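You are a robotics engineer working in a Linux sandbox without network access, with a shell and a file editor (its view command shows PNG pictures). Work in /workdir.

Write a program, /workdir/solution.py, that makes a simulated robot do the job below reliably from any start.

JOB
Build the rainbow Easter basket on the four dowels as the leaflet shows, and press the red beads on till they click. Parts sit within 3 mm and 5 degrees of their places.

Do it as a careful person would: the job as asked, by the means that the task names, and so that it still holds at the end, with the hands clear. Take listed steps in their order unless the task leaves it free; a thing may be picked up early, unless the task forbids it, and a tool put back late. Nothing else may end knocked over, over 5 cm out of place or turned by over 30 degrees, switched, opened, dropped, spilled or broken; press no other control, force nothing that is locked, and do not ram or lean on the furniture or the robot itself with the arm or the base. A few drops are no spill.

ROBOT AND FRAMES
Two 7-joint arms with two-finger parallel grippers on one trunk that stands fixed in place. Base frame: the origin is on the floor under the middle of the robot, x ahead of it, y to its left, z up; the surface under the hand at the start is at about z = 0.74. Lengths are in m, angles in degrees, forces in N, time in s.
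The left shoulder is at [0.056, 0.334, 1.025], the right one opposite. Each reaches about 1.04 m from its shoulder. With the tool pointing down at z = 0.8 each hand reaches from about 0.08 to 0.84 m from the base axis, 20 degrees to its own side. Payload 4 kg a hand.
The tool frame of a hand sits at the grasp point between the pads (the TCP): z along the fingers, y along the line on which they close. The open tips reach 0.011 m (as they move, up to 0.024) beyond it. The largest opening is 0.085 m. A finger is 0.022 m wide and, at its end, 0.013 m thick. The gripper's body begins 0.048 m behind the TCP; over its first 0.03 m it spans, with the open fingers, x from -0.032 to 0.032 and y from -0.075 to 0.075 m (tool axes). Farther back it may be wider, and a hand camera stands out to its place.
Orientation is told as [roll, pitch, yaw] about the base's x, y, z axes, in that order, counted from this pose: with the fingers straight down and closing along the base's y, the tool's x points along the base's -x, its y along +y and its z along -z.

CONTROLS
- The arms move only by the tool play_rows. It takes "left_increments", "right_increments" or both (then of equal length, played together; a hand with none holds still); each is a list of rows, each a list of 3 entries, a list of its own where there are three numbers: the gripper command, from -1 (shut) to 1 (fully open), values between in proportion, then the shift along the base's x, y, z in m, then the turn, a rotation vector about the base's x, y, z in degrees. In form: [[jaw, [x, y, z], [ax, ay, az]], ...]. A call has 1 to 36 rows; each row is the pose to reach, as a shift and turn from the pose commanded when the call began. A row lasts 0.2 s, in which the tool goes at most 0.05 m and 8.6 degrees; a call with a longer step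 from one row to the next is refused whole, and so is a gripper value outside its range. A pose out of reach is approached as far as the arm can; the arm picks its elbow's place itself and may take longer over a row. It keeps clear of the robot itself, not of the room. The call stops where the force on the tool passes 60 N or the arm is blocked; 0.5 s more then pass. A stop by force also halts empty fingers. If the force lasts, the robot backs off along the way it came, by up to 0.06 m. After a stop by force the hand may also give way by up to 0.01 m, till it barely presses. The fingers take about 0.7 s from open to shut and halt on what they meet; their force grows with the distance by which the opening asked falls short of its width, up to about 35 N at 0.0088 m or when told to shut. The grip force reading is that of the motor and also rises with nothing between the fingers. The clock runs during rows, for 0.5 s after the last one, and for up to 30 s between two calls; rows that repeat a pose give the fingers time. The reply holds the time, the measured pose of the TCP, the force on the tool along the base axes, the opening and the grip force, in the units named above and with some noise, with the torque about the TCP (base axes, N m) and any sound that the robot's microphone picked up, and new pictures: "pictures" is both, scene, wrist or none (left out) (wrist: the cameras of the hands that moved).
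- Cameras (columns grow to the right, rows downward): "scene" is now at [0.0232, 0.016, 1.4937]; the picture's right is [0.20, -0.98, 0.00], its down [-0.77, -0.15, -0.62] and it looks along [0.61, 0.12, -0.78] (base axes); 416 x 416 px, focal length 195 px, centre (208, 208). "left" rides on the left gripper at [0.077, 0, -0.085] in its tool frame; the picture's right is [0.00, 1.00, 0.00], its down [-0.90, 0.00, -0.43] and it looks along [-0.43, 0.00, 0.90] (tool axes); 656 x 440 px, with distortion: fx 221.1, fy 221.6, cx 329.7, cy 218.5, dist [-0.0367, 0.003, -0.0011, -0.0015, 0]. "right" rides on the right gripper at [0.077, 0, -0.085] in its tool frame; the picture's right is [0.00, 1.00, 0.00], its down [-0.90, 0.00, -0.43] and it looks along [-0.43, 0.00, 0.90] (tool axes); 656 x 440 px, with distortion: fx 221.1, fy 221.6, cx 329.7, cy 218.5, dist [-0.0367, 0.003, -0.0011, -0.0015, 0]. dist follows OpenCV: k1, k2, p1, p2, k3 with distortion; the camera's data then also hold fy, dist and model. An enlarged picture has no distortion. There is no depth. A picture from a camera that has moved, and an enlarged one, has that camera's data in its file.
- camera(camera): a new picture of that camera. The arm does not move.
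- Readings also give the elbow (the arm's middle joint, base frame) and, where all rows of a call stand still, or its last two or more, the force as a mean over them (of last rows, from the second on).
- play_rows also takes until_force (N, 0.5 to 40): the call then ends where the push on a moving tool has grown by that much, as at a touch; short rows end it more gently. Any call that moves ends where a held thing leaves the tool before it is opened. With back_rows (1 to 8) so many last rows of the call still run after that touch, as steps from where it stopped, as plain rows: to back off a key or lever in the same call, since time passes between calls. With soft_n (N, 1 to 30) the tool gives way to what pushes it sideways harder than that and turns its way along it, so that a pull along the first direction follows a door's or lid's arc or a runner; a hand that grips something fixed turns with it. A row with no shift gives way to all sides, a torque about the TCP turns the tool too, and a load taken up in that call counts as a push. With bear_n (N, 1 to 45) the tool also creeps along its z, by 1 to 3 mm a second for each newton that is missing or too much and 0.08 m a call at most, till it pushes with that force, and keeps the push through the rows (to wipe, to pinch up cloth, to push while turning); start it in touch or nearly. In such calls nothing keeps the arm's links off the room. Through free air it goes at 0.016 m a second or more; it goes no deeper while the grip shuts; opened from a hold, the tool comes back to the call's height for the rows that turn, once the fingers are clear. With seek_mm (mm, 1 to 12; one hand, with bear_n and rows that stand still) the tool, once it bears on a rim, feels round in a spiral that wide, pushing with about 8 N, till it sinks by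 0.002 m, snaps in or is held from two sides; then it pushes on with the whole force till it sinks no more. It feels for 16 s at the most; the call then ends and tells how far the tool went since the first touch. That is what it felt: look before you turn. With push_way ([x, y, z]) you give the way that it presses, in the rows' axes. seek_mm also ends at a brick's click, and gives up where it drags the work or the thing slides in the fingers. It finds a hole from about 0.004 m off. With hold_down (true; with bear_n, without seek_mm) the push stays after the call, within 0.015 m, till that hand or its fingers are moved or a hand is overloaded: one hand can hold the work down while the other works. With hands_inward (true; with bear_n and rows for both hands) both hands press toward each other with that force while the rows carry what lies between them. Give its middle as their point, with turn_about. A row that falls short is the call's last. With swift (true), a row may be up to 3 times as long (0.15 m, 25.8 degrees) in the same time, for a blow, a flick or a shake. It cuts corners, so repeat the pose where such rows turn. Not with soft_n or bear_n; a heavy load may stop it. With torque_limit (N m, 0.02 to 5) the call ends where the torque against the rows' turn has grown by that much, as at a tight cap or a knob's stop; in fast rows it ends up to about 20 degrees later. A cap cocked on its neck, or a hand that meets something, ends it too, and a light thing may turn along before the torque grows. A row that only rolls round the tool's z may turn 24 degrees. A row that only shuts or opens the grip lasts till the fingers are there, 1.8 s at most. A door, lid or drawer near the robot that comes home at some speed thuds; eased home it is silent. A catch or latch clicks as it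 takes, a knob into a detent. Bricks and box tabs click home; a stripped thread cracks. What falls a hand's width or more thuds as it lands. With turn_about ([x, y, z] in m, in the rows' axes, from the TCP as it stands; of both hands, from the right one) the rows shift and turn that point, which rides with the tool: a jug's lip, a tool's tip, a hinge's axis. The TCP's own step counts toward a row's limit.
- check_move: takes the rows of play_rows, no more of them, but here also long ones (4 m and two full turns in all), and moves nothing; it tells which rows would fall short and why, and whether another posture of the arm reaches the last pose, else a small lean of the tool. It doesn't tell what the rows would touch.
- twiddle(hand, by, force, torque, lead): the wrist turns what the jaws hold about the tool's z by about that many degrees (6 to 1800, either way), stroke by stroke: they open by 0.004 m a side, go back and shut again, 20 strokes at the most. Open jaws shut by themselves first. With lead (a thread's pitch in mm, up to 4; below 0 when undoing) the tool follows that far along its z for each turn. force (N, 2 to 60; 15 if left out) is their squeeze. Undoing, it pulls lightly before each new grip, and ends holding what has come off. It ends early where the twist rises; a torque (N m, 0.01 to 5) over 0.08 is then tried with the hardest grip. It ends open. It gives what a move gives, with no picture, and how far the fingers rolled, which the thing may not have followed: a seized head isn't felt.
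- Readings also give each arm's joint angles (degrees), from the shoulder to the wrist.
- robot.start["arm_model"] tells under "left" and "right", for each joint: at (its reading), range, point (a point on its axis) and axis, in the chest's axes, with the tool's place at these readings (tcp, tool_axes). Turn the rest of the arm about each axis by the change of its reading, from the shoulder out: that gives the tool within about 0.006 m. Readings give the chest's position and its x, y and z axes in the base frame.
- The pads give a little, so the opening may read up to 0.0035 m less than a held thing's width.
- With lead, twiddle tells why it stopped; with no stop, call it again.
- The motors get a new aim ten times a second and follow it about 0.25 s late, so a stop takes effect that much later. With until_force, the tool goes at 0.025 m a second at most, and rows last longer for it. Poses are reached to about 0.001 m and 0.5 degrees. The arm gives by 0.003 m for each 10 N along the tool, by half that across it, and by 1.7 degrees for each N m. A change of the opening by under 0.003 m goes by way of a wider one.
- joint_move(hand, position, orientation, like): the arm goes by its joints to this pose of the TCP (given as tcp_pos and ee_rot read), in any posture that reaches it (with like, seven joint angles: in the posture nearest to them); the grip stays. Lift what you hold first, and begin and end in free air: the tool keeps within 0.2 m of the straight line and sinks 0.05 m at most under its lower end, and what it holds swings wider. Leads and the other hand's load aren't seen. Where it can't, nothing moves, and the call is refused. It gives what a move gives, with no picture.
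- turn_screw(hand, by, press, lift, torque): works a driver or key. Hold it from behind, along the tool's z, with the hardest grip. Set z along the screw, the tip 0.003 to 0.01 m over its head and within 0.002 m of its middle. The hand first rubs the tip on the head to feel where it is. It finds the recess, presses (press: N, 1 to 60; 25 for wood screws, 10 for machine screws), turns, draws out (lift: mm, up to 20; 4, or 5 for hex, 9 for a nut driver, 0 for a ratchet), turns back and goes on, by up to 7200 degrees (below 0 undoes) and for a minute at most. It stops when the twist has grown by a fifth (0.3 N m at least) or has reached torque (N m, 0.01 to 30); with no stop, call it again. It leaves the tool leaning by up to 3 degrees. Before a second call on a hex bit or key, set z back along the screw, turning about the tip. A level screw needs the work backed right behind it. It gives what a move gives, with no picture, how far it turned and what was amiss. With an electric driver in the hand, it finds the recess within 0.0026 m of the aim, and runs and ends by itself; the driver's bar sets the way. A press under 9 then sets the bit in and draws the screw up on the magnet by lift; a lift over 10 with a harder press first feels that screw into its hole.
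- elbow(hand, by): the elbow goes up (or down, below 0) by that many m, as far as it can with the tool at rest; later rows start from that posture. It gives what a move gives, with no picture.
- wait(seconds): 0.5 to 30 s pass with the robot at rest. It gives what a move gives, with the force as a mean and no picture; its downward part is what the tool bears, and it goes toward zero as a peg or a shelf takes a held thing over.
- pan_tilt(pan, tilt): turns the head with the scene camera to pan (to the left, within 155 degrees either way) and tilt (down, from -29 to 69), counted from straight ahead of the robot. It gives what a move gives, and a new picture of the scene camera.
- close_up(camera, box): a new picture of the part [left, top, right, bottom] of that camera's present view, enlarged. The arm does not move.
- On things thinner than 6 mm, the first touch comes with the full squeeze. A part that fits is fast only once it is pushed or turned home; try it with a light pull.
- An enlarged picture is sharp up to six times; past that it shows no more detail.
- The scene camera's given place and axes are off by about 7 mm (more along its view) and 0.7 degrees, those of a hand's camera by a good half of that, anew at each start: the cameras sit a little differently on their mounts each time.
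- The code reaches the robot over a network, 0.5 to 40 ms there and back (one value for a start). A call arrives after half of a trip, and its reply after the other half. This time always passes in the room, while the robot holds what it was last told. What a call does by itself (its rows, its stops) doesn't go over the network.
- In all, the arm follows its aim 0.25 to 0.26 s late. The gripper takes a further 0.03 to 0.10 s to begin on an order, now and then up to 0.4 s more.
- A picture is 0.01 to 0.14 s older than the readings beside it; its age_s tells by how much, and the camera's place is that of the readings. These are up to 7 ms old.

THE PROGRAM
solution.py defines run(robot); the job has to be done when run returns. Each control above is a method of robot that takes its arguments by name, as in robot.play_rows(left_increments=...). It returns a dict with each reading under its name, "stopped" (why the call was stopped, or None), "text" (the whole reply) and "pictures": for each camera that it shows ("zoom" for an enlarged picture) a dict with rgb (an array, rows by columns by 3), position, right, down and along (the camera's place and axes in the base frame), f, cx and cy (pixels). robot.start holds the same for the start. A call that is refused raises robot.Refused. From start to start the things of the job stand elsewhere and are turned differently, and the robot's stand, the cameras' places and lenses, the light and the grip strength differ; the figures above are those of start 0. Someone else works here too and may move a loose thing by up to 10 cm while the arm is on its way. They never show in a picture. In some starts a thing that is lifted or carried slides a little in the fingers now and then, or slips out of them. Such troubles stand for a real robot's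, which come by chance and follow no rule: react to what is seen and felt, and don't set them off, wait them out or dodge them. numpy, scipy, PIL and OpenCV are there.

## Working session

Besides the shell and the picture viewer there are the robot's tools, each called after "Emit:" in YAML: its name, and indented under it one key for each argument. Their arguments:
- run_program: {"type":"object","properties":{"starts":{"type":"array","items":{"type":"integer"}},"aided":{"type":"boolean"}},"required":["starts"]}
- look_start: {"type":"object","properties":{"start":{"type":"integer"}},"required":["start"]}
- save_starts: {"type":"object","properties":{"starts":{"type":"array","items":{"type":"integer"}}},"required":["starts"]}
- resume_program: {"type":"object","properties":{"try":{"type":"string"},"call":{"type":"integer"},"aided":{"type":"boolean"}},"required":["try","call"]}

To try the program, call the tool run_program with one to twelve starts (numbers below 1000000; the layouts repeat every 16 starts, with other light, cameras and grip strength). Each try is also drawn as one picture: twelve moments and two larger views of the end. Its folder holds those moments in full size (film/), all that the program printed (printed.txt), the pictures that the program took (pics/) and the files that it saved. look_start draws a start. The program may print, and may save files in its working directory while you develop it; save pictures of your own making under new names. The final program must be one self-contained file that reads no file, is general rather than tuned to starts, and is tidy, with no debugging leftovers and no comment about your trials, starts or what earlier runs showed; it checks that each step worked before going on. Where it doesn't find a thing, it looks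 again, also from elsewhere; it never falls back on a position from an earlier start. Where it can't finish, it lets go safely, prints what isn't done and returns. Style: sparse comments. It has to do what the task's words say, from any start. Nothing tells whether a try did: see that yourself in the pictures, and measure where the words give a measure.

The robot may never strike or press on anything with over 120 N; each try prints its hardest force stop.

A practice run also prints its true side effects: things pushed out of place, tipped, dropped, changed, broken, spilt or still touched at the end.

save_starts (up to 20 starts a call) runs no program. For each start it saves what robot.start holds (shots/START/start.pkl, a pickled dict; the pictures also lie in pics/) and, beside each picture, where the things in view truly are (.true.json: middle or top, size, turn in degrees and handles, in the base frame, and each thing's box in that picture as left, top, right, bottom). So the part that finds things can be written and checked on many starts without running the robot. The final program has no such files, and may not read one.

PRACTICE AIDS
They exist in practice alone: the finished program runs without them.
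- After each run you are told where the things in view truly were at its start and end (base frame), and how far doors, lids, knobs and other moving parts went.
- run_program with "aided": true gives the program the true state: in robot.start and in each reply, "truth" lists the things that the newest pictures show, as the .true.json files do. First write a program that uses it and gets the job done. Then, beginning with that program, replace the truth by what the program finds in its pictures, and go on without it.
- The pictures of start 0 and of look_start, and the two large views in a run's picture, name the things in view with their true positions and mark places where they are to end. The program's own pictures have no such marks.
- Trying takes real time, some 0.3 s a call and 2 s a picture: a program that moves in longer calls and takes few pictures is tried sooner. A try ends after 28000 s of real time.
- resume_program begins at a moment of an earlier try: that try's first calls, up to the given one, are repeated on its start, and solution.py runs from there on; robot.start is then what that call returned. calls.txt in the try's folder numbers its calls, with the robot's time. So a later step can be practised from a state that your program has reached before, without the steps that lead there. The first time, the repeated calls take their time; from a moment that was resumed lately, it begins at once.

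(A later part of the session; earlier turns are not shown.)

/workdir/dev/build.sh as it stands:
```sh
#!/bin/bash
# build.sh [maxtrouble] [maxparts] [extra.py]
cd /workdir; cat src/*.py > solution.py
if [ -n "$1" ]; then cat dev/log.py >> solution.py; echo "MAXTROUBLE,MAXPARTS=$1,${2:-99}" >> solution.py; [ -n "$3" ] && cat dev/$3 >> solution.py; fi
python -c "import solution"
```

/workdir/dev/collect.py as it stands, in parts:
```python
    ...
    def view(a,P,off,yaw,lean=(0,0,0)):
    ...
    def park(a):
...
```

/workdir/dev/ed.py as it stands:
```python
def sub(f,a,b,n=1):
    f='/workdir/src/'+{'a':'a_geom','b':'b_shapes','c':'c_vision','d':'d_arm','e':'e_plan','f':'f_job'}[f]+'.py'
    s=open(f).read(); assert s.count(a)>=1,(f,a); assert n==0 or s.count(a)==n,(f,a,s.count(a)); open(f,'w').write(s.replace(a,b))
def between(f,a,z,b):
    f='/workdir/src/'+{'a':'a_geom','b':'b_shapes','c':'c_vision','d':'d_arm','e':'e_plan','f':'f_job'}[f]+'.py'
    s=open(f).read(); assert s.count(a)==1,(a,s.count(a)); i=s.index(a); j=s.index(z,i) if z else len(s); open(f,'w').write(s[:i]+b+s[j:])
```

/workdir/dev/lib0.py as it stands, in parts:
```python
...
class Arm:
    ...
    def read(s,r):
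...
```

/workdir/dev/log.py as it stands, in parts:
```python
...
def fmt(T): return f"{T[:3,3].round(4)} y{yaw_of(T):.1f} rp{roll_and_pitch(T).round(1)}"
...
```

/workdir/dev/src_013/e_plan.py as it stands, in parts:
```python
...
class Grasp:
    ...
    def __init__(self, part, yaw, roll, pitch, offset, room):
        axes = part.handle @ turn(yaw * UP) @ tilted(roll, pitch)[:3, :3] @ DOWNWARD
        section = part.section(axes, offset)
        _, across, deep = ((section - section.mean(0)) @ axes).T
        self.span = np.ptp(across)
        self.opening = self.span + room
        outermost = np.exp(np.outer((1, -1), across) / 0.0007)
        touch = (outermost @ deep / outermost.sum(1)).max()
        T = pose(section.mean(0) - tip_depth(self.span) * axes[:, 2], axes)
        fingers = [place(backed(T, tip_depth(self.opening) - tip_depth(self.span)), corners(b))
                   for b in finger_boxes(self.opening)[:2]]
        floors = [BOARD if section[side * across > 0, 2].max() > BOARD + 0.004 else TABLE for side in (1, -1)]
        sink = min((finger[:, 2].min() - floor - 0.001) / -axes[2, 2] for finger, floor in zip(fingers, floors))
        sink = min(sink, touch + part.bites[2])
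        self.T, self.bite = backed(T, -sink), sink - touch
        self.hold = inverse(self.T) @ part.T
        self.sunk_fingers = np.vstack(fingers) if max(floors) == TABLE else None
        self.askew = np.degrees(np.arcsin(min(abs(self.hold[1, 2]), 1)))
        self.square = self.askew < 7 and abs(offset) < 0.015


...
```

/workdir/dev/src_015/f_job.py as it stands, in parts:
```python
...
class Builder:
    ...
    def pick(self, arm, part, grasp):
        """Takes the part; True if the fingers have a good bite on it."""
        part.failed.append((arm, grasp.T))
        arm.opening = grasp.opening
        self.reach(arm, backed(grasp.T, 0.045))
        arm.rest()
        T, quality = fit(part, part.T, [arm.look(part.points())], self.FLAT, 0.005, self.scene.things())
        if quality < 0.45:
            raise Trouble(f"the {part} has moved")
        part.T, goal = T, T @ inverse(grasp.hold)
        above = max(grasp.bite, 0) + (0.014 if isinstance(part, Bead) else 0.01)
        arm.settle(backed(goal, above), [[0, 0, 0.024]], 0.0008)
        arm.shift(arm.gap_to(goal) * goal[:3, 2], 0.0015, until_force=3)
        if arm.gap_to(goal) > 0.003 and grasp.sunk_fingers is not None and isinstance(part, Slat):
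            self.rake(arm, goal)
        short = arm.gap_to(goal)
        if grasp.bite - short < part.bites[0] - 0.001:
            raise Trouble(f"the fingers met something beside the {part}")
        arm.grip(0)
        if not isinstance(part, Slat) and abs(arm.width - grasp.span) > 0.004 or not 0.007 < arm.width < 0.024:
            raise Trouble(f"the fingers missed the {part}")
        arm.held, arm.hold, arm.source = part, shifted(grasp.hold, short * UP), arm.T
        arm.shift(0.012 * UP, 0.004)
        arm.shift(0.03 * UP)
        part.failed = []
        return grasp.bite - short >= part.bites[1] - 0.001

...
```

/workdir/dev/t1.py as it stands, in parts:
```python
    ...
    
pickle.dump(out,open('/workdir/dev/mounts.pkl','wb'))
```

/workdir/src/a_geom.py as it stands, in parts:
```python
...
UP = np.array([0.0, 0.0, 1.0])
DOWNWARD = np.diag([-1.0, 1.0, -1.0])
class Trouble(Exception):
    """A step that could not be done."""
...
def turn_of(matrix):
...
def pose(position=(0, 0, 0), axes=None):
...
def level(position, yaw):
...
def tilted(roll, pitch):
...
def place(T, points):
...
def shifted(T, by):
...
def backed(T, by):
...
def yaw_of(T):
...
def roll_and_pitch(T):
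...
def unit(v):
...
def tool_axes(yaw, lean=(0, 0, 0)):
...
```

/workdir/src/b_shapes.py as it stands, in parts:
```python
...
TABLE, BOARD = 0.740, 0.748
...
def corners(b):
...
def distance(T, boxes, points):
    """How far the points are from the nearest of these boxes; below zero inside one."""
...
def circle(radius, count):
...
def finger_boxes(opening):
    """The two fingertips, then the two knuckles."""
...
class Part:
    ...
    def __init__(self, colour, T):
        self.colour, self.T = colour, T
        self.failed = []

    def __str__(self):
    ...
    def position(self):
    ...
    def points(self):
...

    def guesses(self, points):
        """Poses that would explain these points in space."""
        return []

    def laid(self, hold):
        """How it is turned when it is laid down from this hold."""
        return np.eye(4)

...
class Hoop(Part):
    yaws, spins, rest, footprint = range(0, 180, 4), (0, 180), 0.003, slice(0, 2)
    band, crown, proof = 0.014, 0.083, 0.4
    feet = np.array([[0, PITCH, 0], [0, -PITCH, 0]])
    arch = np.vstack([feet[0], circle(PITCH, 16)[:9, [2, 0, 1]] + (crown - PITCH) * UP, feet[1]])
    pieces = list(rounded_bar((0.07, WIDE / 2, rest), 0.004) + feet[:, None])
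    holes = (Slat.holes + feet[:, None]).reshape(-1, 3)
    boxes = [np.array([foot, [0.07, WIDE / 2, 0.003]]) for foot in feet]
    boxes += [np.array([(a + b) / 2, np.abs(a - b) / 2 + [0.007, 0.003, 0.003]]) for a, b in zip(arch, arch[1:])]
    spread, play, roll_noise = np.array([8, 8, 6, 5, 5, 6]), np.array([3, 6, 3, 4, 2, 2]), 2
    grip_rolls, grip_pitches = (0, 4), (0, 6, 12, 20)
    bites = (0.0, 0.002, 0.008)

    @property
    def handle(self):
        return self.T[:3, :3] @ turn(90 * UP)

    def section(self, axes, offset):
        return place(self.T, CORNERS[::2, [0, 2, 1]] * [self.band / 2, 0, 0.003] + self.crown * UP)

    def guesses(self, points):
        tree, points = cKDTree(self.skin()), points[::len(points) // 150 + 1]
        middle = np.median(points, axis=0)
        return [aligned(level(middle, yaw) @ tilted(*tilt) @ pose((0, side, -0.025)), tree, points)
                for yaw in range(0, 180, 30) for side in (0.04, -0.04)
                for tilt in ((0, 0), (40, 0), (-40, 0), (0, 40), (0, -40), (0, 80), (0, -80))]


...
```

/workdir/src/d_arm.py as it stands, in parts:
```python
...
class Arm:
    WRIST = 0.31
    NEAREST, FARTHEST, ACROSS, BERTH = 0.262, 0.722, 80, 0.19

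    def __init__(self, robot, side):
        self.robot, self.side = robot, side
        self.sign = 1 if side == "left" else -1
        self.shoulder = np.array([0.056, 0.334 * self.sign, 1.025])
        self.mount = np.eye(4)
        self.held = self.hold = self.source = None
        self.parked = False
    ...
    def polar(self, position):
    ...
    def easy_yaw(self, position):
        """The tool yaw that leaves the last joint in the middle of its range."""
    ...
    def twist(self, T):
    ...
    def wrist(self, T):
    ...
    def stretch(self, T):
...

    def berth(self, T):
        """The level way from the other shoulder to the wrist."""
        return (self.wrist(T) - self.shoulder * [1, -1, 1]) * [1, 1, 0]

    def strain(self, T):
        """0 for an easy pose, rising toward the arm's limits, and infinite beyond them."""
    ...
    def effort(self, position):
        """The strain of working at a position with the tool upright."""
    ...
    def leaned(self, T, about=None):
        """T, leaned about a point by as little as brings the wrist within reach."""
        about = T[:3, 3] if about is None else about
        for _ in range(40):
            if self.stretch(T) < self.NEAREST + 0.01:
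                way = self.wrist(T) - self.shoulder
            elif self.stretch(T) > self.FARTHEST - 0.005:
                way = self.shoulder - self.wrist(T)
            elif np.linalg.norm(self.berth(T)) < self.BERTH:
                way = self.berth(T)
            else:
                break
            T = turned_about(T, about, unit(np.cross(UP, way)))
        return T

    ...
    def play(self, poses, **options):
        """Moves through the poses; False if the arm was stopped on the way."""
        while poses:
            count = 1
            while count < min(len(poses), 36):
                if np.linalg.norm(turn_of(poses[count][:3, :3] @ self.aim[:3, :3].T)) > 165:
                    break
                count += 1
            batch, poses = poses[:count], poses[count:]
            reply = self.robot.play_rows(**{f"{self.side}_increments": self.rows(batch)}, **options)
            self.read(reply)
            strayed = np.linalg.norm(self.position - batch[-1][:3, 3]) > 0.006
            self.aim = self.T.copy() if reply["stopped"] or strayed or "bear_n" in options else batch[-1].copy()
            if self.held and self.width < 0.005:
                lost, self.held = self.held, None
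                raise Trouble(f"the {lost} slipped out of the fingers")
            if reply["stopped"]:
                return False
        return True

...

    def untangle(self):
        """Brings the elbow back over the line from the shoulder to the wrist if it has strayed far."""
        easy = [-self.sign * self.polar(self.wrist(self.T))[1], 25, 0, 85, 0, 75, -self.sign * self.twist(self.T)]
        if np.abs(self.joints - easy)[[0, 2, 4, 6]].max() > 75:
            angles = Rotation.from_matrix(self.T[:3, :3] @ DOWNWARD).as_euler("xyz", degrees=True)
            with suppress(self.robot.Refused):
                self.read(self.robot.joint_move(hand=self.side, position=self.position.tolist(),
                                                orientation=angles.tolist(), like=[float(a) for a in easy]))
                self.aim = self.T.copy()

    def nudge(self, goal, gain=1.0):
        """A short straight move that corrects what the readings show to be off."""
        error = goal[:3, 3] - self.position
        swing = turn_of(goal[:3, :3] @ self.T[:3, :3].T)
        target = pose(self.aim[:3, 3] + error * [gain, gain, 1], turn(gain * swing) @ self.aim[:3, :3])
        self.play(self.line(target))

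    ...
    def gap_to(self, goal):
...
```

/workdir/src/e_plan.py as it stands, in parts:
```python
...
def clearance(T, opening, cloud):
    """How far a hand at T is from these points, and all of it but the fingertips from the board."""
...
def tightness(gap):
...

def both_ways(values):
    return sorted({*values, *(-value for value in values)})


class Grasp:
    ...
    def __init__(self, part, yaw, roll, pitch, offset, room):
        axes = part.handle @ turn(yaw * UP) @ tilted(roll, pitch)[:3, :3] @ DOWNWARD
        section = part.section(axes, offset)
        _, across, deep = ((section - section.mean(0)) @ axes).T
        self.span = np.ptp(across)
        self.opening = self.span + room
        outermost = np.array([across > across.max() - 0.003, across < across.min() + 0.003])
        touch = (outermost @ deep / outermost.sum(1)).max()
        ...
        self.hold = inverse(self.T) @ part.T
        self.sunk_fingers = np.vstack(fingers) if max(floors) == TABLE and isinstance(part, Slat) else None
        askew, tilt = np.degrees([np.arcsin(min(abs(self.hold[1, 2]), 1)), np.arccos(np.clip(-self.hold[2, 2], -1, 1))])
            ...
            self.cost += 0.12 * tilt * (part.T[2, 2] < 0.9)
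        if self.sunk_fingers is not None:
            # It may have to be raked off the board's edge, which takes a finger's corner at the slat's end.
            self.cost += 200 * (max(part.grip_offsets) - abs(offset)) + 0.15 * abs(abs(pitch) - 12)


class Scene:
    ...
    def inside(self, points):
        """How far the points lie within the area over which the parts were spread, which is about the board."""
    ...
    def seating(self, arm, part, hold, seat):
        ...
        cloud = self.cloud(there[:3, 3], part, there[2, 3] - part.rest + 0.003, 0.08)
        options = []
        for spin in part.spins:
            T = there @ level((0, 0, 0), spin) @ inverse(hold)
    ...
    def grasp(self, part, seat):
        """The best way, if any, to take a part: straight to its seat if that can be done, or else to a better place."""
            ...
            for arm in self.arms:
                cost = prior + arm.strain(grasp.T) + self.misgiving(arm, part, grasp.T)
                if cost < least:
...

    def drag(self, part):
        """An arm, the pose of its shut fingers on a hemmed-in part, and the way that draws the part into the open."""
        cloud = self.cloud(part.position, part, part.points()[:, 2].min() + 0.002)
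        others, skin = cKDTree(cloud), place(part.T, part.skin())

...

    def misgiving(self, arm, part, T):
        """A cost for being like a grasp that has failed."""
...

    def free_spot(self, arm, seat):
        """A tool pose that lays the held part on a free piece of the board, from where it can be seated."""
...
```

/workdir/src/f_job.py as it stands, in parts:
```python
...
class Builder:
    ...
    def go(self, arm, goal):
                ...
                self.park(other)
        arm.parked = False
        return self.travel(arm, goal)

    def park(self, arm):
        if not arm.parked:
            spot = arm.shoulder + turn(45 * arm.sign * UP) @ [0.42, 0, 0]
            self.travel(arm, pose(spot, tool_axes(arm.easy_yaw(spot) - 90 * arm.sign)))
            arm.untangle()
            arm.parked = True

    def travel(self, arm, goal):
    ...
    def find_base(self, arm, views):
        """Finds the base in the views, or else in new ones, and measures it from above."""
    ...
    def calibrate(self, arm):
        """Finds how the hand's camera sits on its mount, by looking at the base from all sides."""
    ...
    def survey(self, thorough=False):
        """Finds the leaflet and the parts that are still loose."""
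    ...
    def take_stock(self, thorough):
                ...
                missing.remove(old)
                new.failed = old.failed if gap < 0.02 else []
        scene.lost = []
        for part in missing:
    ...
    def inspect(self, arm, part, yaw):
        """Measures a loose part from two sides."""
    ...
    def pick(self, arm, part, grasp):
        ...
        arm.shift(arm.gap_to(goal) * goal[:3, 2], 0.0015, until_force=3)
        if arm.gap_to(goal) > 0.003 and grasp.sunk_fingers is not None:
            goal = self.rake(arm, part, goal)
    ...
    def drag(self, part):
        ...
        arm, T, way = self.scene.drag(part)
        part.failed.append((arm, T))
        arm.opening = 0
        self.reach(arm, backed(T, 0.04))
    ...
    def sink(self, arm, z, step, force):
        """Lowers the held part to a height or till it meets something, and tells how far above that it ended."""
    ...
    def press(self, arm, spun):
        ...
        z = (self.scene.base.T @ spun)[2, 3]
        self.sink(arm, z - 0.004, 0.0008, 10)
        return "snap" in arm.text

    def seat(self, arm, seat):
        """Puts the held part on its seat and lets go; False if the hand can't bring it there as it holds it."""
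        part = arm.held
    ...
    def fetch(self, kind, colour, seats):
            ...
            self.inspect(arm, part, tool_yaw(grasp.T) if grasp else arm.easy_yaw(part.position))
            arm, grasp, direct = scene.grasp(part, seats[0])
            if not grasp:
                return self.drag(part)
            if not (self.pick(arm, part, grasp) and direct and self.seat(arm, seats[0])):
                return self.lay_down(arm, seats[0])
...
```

```bash
cd /workdir; cp -r src dev/src_019; cat > /tmp/e1.py <<'E'
import sys; sys.path.insert(0,'/workdir/dev')
from ed import *
# 1
sub('e',"if max(floors) == TABLE and isinstance(part, Slat) else None","if max(floors) == TABLE else None")
sub('e',"        if self.sunk_fingers is not None:\n            # It may","        elif self.sunk_fingers is not None and isinstance(part, Slat):\n            # It may")
sub('f',"if arm.gap_to(goal) > 0.003 and grasp.sunk_fingers is not None:","if arm.gap_to(goal) > 0.003 and grasp.sunk_fingers is not None and isinstance(part, Slat):")
# 2
between('f',"        self.sink(arm, z - 0.004, 0.0008, 10)\n","\n    def seat(",'''        if self.sink(arm, z - 0.004, 0.0008, 10) < 0.007 and "snap" not in arm.text:
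            self.sink(arm, z - 0.007, 0.0008, 15)
        return "snap" in arm.text
''')
# 3
sub('d',"    WRIST = 0.31\n","    UPPER, FOREARM, WRIST = 0.421, 0.316, 0.31\n")
sub('d','''    def berth(self, T):''','''    def cramped(self, T):
        """Whether the arm would fold up, or its upper part stand nearly upright, where it may flip over."""
        elbow = self.shoulder + self.UPPER * UP
        return self.stretch(T) < self.NEAREST + 0.01 or np.linalg.norm(self.wrist(T) - elbow) < self.FOREARM + 0.04

    def berth(self, T):''')
sub('d',"            if self.stretch(T) < self.NEAREST + 0.01:\n","            if self.cramped(T):\n")
between('d',"    def untangle(self):","    def nudge(",'''    def easy_joints(self):
        return np.array([-self.sign * self.polar(self.wrist(self.T))[1], 25, 0, 85, 0, 75, -self.sign * self.twist(self.T)])

    def tangled(self):
        """Whether the elbow has strayed far from its place over the line from the shoulder to the wrist."""
        return np.abs(self.joints - self.easy_joints())[::2].max() > 75

    def untangle(self):
        angles = Rotation.from_matrix(self.T[:3, :3] @ DOWNWARD).as_euler("xyz", degrees=True)
        with suppress(self.robot.Refused):
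            self.read(self.robot.joint_move(hand=self.side, position=self.position.tolist(),
                                            orientation=angles.tolist(), like=self.easy_joints().tolist()))
            self.aim = self.T.copy()

''')
sub('f',"            arm.untangle()\n","            if arm.tangled():\n                arm.untangle()\n")
sub('f','''        arm.parked = False
        return self.travel(arm, goal)
''','''        arm.parked = False
        arrived = self.travel(arm, goal)
        if not arrived and arm.tangled():
            self.park(arm)
            arm.parked = False
            arrived = self.travel(arm, goal)
        return arrived
''')
# 4
sub('d','            if reply["stopped"]:\n','            if reply["stopped"] or strayed and poses:\n')
# 5
sub('b',"(0, 4), (0, 6, 12, 20)","(0, 4), (0, 6, 12, 20, 35, 50)")
# 7
sub('b','''    def guesses(self, points):
        """Poses that''','''    def slumped(self):
        """Whether it has sagged sideways off the edge of the board."""
        return False

    def guesses(self, points):
        """Poses that''')
sub('b','''    def laid(self, hold):
        return tilted(np.degrees''','''    def slumped(self):
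        return 12 < abs(roll_and_pitch(self.T)[0]) < 60 and self.position[2] < BOARD + self.rest

    def laid(self, hold):
        return tilted(np.degrees''')
sub('e','''        options = []
        for way in sorted(ways, key=freedom)[-1:]:''','''        if part.slumped():
            ways = [-0.02 * unit(part.T[:3, 2] * [1, 1, 0])]
        options = []
        for way in sorted(ways, key=freedom)[-1:]:''')
sub('f','''            if not grasp:
                return self.drag(part)''','''            if not grasp or part.slumped() and len(part.failed) < 2:
                return self.drag(part)''')
E
python /tmp/e1.py
cat > dev/dragx.py <<'E'
def build(self):
    for arm in self.arms: self.park(arm)
    self.find_base(self.arms[0], [arm.first for arm in self.arms])
    for arm in self.arms: self.calibrate(arm)
    self.survey()
    sc=self.scene
    for part in sc.loose:
        if isinstance(part,Slat) and sc.inside(part.position)<.012:
            arm=min(self.arms,key=lambda a:a.effort(part.position))
            try:
                self.inspect(arm,part,arm.easy_yaw(part.position)); print(part,fmt(part.T),part.slumped())
                for _ in range(2):
                    if part.slumped():
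                        self.drag(part); self.inspect(arm,part,arm.easy_yaw(part.position)); print('   ->',fmt(part.T))
            except Trouble as e: print(e)
Builder.build=build
E
dev/build.sh 9 99 dragx.py; grep -h "\] drag" runs/*/notes.txt | head
```

```text
[343 531s] drag blue slat left at [ 0.5313 -0.0534  0.7812] lean[ 0. -0.] way [0.0038 0.0247 0.    ] 0.8s
[589 904s] drag white hoop left at [0.5815 0.0842 0.906 ] lean[ 0. -0.] way [ 0.0188 -0.0164  0.    ] 0.4s
[615 940s] drag white hoop left at [0.5819 0.0828 0.906 ] lean[ 0. -0.] way [ 0.0188 -0.0165  0.    ] 0.5s
[642 988s] drag white hoop left at [0.5811 0.0828 0.9059] lean[ 0. -0.] way [ 0.0189 -0.0164  0.    ] 0.5s
[669 1034s] drag white hoop right at [0.5813 0.0818 0.906 ] lean[ 0. -0.] way [ 0.0189 -0.0164  0.    ] 0.5s
[700 1102s] drag white hoop right at [0.5818 0.0802 0.9059] lean[ 0. -0.] way [ 0.0245 -0.0048  0.    ] 0.5s
[731 1166s] drag white hoop left at [0.5765 0.0811 0.908 ] lean[ 3. 15.] way [ 0.0246 -0.0047  0.    ] 0.5s
[759 1212s] drag white hoop left at [0.574  0.0816 0.9086] lean[ 3. 15.] way [ 0.0246 -0.0047  0.    ] 0.6s
[787 1266s] drag white hoop left at [0.5739 0.0817 0.9087] lean[ 3. 15.] way [ 0.0246 -0.0047  0.    ] 0.5s
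[814 1314s] drag white hoop right at [0.5806 0.0804 0.9059] lean[ 0. -0.] way [ 0.0246 -0.0047  0.    ] 0.5s
```

Emit:
run_program:
  starts: [124,106,102]

```text
start 124: the program ran to its end; ended at 166 s after 106 calls; force stops 0; side effects: none; picture: runs/020_start124/film.png
truly, at the start (base frame, m): dowel base middle [0.528, 0.06, 0.794], turned 174.0 degrees; basket slat middle [0.404, 0.044, 0.749], turned -90.0 degrees; basket slat middle [0.553, 0.275, 0.752], turned -88.0 degrees; basket slat middle [0.661, -0.125, 0.752], turned -90.0 degrees; basket slat middle [0.715, 0.275, 0.752], turned -88.0 degrees; basket slat middle [0.495, 0.501, 0.749], turned 0.0 degrees; basket slat middle [0.581, -0.108, 0.752], turned 46.0 degrees; basket slat middle [0.601, 0.304, 0.752], turned -93.0 degrees; basket slat middle [0.736, -0.189, 0.752], turned -53.0 degrees; basket slat middle [0.436, -0.176, 0.752], turned 98.0 degrees; basket slat middle [0.407, 0.256, 0.752], turned -74.0 degrees; basket slat middle [0.568, -0.281, 0.752], turned 51.0 degrees; basket slat middle [0.674, 0.417, 0.752], turned 89.0 degrees; basket hoop middle [0.719, 0.092, 0.792], turned -159.0 degrees; wooden bead middle [0.605, 0.453, 0.757], turned -149.0 degrees; wooden bead middle [0.786, 0.267, 0.749], turned 72.0 degrees
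truly, at the end (base frame, m): dowel base middle [0.528, 0.06, 0.794], turned 174.0 degrees; basket slat middle [0.412, 0.045, 0.752], turned -90.0 degrees; basket slat middle [0.553, 0.275, 0.752], turned -88.0 degrees; basket slat middle [0.661, -0.125, 0.752], turned -90.0 degrees; basket slat middle [0.715, 0.275, 0.752], turned -88.0 degrees; basket slat middle [0.495, 0.488, 0.752], turned 0.0 degrees; basket slat middle [0.581, -0.108, 0.752], turned 46.0 degrees; basket slat middle [0.601, 0.304, 0.752], turned -93.0 degrees; basket slat middle [0.736, -0.189, 0.752], turned -53.0 degrees; basket slat middle [0.436, -0.176, 0.752], turned 98.0 degrees; basket slat middle [0.418, 0.256, 0.752], turned -74.0 degrees; basket slat middle [0.568, -0.281, 0.752], turned 51.0 degrees; basket slat middle [0.674, 0.417, 0.752], turned 89.0 degrees; basket hoop middle [0.719, 0.092, 0.792], turned -159.0 degrees; wooden bead middle [0.605, 0.453, 0.757], turned -149.0 degrees; wooden bead middle [0.493, -0.093, 0.757], turned -26.0 degrees
purple slat [0.4034 0.0442 0.7486] y89.9 rp[-35.2   0.1] True
   -> [0.4114 0.045  0.7525] y90.0 rp[ 0. -0.]
green slat [0.4946 0.5006 0.7487] y0.0 rp[-39.3  -0. ] True
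   -> [0.4943 0.4874 0.7525] y-0.1 rp[ 0. -0.]
orange slat [0.4071 0.2556 0.7513] y105.7 rp[-14.1   4.3] True
   -> [0.4175 0.2555 0.7525] y105.8 rp[ 0. -0.]
time 166 calls 106 troubles 0

start 106: the program ran to its end; ended at 144 s after 95 calls; force stops 0; side effects: none; picture: runs/020_start106/film.png
truly, at the start (base frame, m): dowel base middle [0.411, 0.105, 0.794], turned 95.0 degrees; basket slat middle [0.359, -0.095, 0.752], turned -13.0 degrees; basket slat middle [0.467, 0.338, 0.752], turned -80.0 degrees; basket slat middle [0.561, -0.07, 0.752], turned -91.0 degrees; basket slat middle [0.439, 0.536, 0.752], turned -140.0 degrees; basket slat middle [0.352, 0.334, 0.752], turned -93.0 degrees; basket slat middle [0.482, -0.11, 0.752], turned -88.0 degrees; basket slat middle [0.662, 0.327, 0.751], turned 97.0 degrees; basket slat middle [0.655, -0.158, 0.749], turned 89.0 degrees; basket slat middle [0.41, -0.286, 0.752], turned 170.0 degrees; basket slat middle [0.406, 0.333, 0.752], turned -91.0 degrees; basket slat middle [0.563, -0.234, 0.752], turned -118.0 degrees; basket slat middle [0.568, 0.33, 0.752], turned -91.0 degrees; basket hoop middle [0.619, 0.146, 0.792], turned 70.0 degrees; wooden bead middle [0.345, 0.493, 0.757], turned 0.0 degrees; wooden bead middle [0.542, 0.49, 0.757], turned 23.0 degrees
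truly, at the end (base frame, m): dowel base middle [0.411, 0.105, 0.794], turned 95.0 degrees; basket slat middle [0.359, -0.095, 0.752], turned -13.0 degrees; basket slat middle [0.467, 0.338, 0.752], turned -80.0 degrees; basket slat middle [0.561, -0.07, 0.752], turned -91.0 degrees; basket slat middle [0.439, 0.536, 0.752], turned -140.0 degrees; basket slat middle [0.352, 0.334, 0.752], turned -93.0 degrees; basket slat middle [0.482, -0.11, 0.752], turned -88.0 degrees; basket slat middle [0.662, 0.327, 0.751], turned 97.0 degrees; basket slat middle [0.643, -0.157, 0.752], turned 89.0 degrees; basket slat middle [0.41, -0.286, 0.752], turned 170.0 degrees; basket slat middle [0.406, 0.333, 0.752], turned -91.0 degrees; basket slat middle [0.563, -0.234, 0.752], turned -118.0 degrees; basket slat middle [0.568, 0.33, 0.752], turned -91.0 degrees; basket hoop middle [0.619, 0.146, 0.792], turned 70.0 degrees; wooden bead middle [0.345, 0.493, 0.757], turned 0.0 degrees; wooden bead middle [0.542, 0.49, 0.757], turned 23.0 degrees
blue slat [0.4391 0.5357 0.7525] y40.0 rp[ 0. -0.] False
green slat [0.3512 0.3341 0.7525] y86.9 rp[ 0. -0.] False
yellow slat [ 0.6547 -0.1576  0.7491] y88.9 rp[34. -0.] True
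   -> [ 0.6423 -0.1568  0.7525] y89.0 rp[ 0. -0.]
yellow slat [0.6626 0.3272 0.7501] y97.3 rp[ 8.1 -3. ] False
orange slat [ 0.4099 -0.2858  0.7525] y170.0 rp[ 0. -0.] False
time 144 calls 95 troubles 0

start 102: the program ran to its end; ended at 139 s after 87 calls; force stops 0; side effects: none; picture: runs/020_start102/film.png
truly, at the start (base frame, m): dowel base middle [0.417, 0.206, 0.794], turned -173.0 degrees; basket slat middle [0.471, -0.027, 0.752], turned -84.0 degrees; basket slat middle [0.411, 0.542, 0.752], turned -176.0 degrees; basket slat middle [0.611, -0.025, 0.752], turned -90.0 degrees; basket slat middle [0.637, 0.52, 0.752], turned 8.0 degrees; basket slat middle [0.395, 0.375, 0.752], turned -92.0 degrees; basket slat middle [0.744, 0.086, 0.744], turned -78.0 degrees; basket slat middle [0.676, 0.325, 0.752], turned -114.0 degrees; basket slat middle [0.662, -0.048, 0.752], turned -92.0 degrees; basket slat middle [0.353, -0.154, 0.75], turned 85.0 degrees; basket slat middle [0.449, 0.375, 0.752], turned -90.0 degrees; basket slat middle [0.536, -0.213, 0.752], turned -156.0 degrees; basket slat middle [0.707, 0.46, 0.752], turned -178.0 degrees; basket hoop middle [0.625, 0.175, 0.792], turned -90.0 degrees; wooden bead middle [0.564, 0.435, 0.757], turned -41.0 degrees; wooden bead middle [0.441, 0.478, 0.757], turned -140.0 degrees
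truly, at the end (base frame, m): dowel base middle [0.417, 0.206, 0.794], turned -173.0 degrees; basket slat middle [0.471, -0.027, 0.752], turned -84.0 degrees; basket slat middle [0.411, 0.542, 0.752], turned -176.0 degrees; basket slat middle [0.611, -0.025, 0.752], turned -90.0 degrees; basket slat middle [0.637, 0.52, 0.752], turned 8.0 degrees; basket slat middle [0.395, 0.375, 0.752], turned -92.0 degrees; basket slat middle [0.744, 0.086, 0.744], turned -78.0 degrees; basket slat middle [0.676, 0.325, 0.752], turned -114.0 degrees; basket slat middle [0.662, -0.048, 0.752], turned -92.0 degrees; basket slat middle [0.364, -0.155, 0.752], turned 85.0 degrees; basket slat middle [0.449, 0.375, 0.752], turned -90.0 degrees; basket slat middle [0.536, -0.213, 0.752], turned -156.0 degrees; basket slat middle [0.707, 0.46, 0.752], turned -178.0 degrees; basket hoop middle [0.625, 0.175, 0.792], turned -90.0 degrees; wooden bead middle [0.564, 0.435, 0.757], turned -41.0 degrees; wooden bead middle [0.441, 0.478, 0.757], turned -140.0 degrees
purple slat [0.4109 0.5416 0.7525] y4.1 rp[ 0. -0.] False
green slat [0.7439 0.0854 0.7445] y101.5 rp[ 0. -0.] False
orange slat [ 0.3527 -0.1548  0.7505] y84.9 rp[-22.2  -2.1] True
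   -> [ 0.3633 -0.1554  0.7525] y84.6 rp[ 0. -0.]
pink slat [ 0.5357 -0.2133  0.7525] y23.9 rp[ 0. -0.] False
time 139 calls 87 troubles 0
```

```bash
cd /workdir; cat > /tmp/e2.py <<'E'
import sys; sys.path.insert(0,'/workdir/dev')
from ed import *
sub('b',"return 12 < abs(roll","return 7 < abs(roll")
between('e','    def drag(self, part):','    def misgiving(','''    def way_out(self, part, cloud):
        """A short way that brings a slumped part up on the board, or a hemmed-in one into the open."""
        others, skin = cKDTree(cloud), place(part.T, part.skin())
        ways = place(level((0, 0, 0), yaw_of(part.T)), circle(0.025, 12))
        if part.slumped():
            return 0.8 * max(ways[3::6], key=lambda way: way[:2] @ (self.area[0] - part.position[:2]))

        def gap(way):
            return distance(shifted(part.T, way), part.boxes, cloud).min(initial=1.0)

        def freedom(way):
            outward = np.linalg.norm(part.position + way - self.base.position) if isinstance(part, Bead) else 0
            return np.minimum(others.query(skin + way)[0], 0.025).mean() + outward

        ways = [way for way in ways if min(gap(way / 2), gap(way)) > min(gap(0 * way), 0) - 0.002]
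        return max(ways, key=freedom, default=None)

    def drag(self, part):
        """The best arm, if any, to drag a part, the pose of its shut fingers on the part, and the way."""
        cloud = self.cloud(part.position, part, part.points()[:, 2].min() + 0.002)
        way, skin, options = self.way_out(part, cloud), place(part.T, part.skin()), []
        if way is None or isinstance(part, Hoop):
            return None
        for yaw, lean, ahead, offset in itertools.product(range(0, 360, 90), (0, 15, 30), (0, 0.007),
                                                          both_ways(part.grip_offsets[::2])):
            axes = tool_axes(yaw_of(part.T) + yaw, lean * unit(np.cross(UP, way)))
            T = pose(place(part.T, [offset, 0, 0]) + ahead * unit(way), axes)
            tips = place(T, np.vstack([corners(b) for b in finger_boxes(0)[:2]]))
            lowest = tips[tips[:, 2] < tips[:, 2].min() + 0.001].mean(0)
            top = skin[np.linalg.norm(skin[:, :2] - T[:2, 3], axis=1) < 0.013, 2].max()
            T = shifted(T, np.r_[T[:2, 3], top] - lowest)
            room = min(clearance(P, 0, cloud) for P in (backed(T, 0.03), T, shifted(T, way / 2), shifted(T, way)))
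            cost = tightness(room) + 0.04 * lean + 60 * ahead + 25 * abs(offset)
            options += [(cost + arm.strain(T) + self.misgiving(arm, part, T), arm, T, way) for arm in self.arms]
        cost, *best = min(options, key=lambda option: option[0])
        return best if cost < np.inf else None

''')
sub('f','''    def drag(self, part):
        """Draws a part away from its neighbours with the fingertips."""
        arm, T, way = self.scene.drag(part)
''','''    def drag(self, part, arm, T, way):
        """Draws a part along with the fingertips."""
''')
sub('f','''            arm, grasp, direct = scene.grasp(part, seats[0])
            if not grasp or part.slumped() and len(part.failed) < 2:
                return self.drag(part)
''','''            if part.slumped() and len(part.failed) < 2 and (drag := scene.drag(part)):
                return self.drag(part, *drag)
            arm, grasp, direct = scene.grasp(part, seats[0])
            if not grasp and (drag := scene.drag(part)):
                return self.drag(part, *drag)
            if not grasp:
                raise Trouble(f"no hand can get at the {part}")
''')
E
python /tmp/e2.py; python --version
sed -i 's|^traced(Scene,.drag.,lambda s,r,t,p:f"{p} {r\[0\].side}|traced(Scene,"drag",lambda s,r,t,p:"None" if not r else f"{p} {r[0].side}|' dev/log.py; grep -n "Scene,.drag" dev/log.py
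awk 'length>120 {print FILENAME": "FNR": "length": "$0}' src/*.py
```

```text
Python 3.13.15
44:traced(Scene,"drag",lambda s,r,t,p:"None" if not r else f"{p} {r[0].side} at {r[1][:3,3]} lean{tool_lean(r[1])[:2].round()} way {r[2]} {t:.1f}s")
src/d_arm.py: 163: 124:         return np.array([-self.sign * self.polar(self.wrist(self.T))[1], 25, 0, 85, 0, 75, -self.sign * self.twist(self.T)])
src/e_plan.py: 108: 124:         styles = itertools.product(part.grip_yaws, *map(both_ways, (part.grip_rolls, part.grip_pitches, part.grip_offsets)),
src/f_job.py: 16: 123:     ROUND_VIEWS = ((-100, (0.03, 0.06, 0.15), (0, 0)), (-50, (0.04, -0.07, 0.17), (22, 0)), (0, (0.03, 0, 0.15), (0, -22)),
src/f_job.py: 200: 121:         views = [self.view(arm, part.position, np.array([0.05, side, height]), yaw, zoom=zoom) for side in (0.07, -0.02)]
```

```bash
cd /workdir; cat > /tmp/e3.py <<'E'
import sys; sys.path.insert(0,'/workdir/dev')
from ed import *
sub('b',"        self.failed = []\n","        self.failed, self.dragged = [], []\n")
between('e','    def misgiving(','    def free_spot(','')
sub('e','''def both_ways(values):''','''def misgiving(arm, T, tries):
    """A cost for being like an earlier try."""
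    return sum(3 * np.exp(-(np.linalg.norm(turn_of(T[:3, :3] @ tried[:3, :3].T)) / 25) ** 2
                          - (np.linalg.norm(T[:3, 3] - tried[:3, 3]) / 0.03) ** 2)
               for by, tried in tries if by is arm)


def both_ways(values):''')
sub('e',"self.misgiving(arm, part, grasp.T)","misgiving(arm, grasp.T, part.failed)")
sub('e',"self.misgiving(arm, part, T)","misgiving(arm, T, part.dragged)")
sub('f',"        part.failed.append((arm, T))\n","        part.dragged.append((arm, T))\n")
sub('f',"len(part.failed) < 2","len(part.dragged) < 2")
sub('f',"                new.failed = old.failed if gap < 0.02 else []\n","                if gap < 0.02:\n                    new.failed, new.dragged = old.failed, old.dragged\n")
sub('d',"        return np.array([-self.sign * self.polar(self.wrist(self.T))[1], 25, 0, 85, 0, 75, -self.sign * self.twist(self.T)])",
"        bearing = self.polar(self.wrist(self.T))[1]\n        return np.array([-self.sign * bearing, 25, 0, 85, 0, 75, -self.sign * self.twist(self.T)])")
sub('e','''        styles = itertools.product(part.grip_yaws, *map(both_ways, (part.grip_rolls, part.grip_pitches, part.grip_offsets)),
                                   (0.014, 0.009, 0.005))
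''','''        variations = map(both_ways, (part.grip_rolls, part.grip_pitches, part.grip_offsets))
        styles = itertools.product(part.grip_yaws, *variations, (0.014, 0.009, 0.005))
''')
sub('f','''(22, 0)), (0, (0.03, 0, 0.15), (0, -22)),
                  (50, (0.04, 0.07, 0.17), (-22, 0)), (100, (0.03, -0.06, 0.15), (0, 0)))''','''(22, 0)),
                   (0, (0.03, 0, 0.15), (0, -22)), (50, (0.04, 0.07, 0.17), (-22, 0)),
                   (100, (0.03, -0.06, 0.15), (0, 0)))''')
sub('f',"        views = [self.view(arm, part.position, np.array([0.05, side, height]), yaw, zoom=zoom) for side in (0.07, -0.02)]",
"        views = [self.view(arm, part.position, np.array([0.05, side, height]), yaw, zoom=zoom)\n                 for side in (0.07, -0.02)]")
E
python /tmp/e3.py; dev/build.sh 7 99; awk 'length>120 {print FILENAME": "FNR": "length": "$0}' src/*.py; cd dev; timeout 500 python t10.py 0 1 2>&1 | tail -30
```

```text
start 0 [0.505 0.126 0.767] [0.847 0.14  0.74 ] 15
   Hoop [0.712 0.114 0.751]  left direct lean [-2. -7.] off -0.009 bite 8.0 room 14 tw 40 clr 72 t 0.0
start 1 [0.452 0.075 0.767] [0.786 0.153 0.74 ] 15
   Slat [0.488 0.254 0.752] 0 left direct lean [ 0. -0.] off 0.0 bite 3.5 room 9 tw -81 clr 3 t 2.3
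   Slat [0.735 0.069 0.744] 0 left RELAY lean [-12.  -1.] off 0.051 bite 1.2 room 9 tw -74 clr 7 t 2.7
   Slat [0.449 0.275 0.752] 0 left direct lean [ 0. -0.] off 0.0 bite 3.5 room 9 tw -81 clr 3 t 2.2
   Slat [ 0.348 -0.085  0.749] 90 right RELAY lean [ 0. -0.] off 0.0 bite 0.5 room 14 tw 48 clr 12 t 2.7
   Bead [0.716 0.207 0.747]  left direct lean [-0. -6.] off -0.006 bite 6.0 room 14 tw 11 clr 14 t 0.9
```

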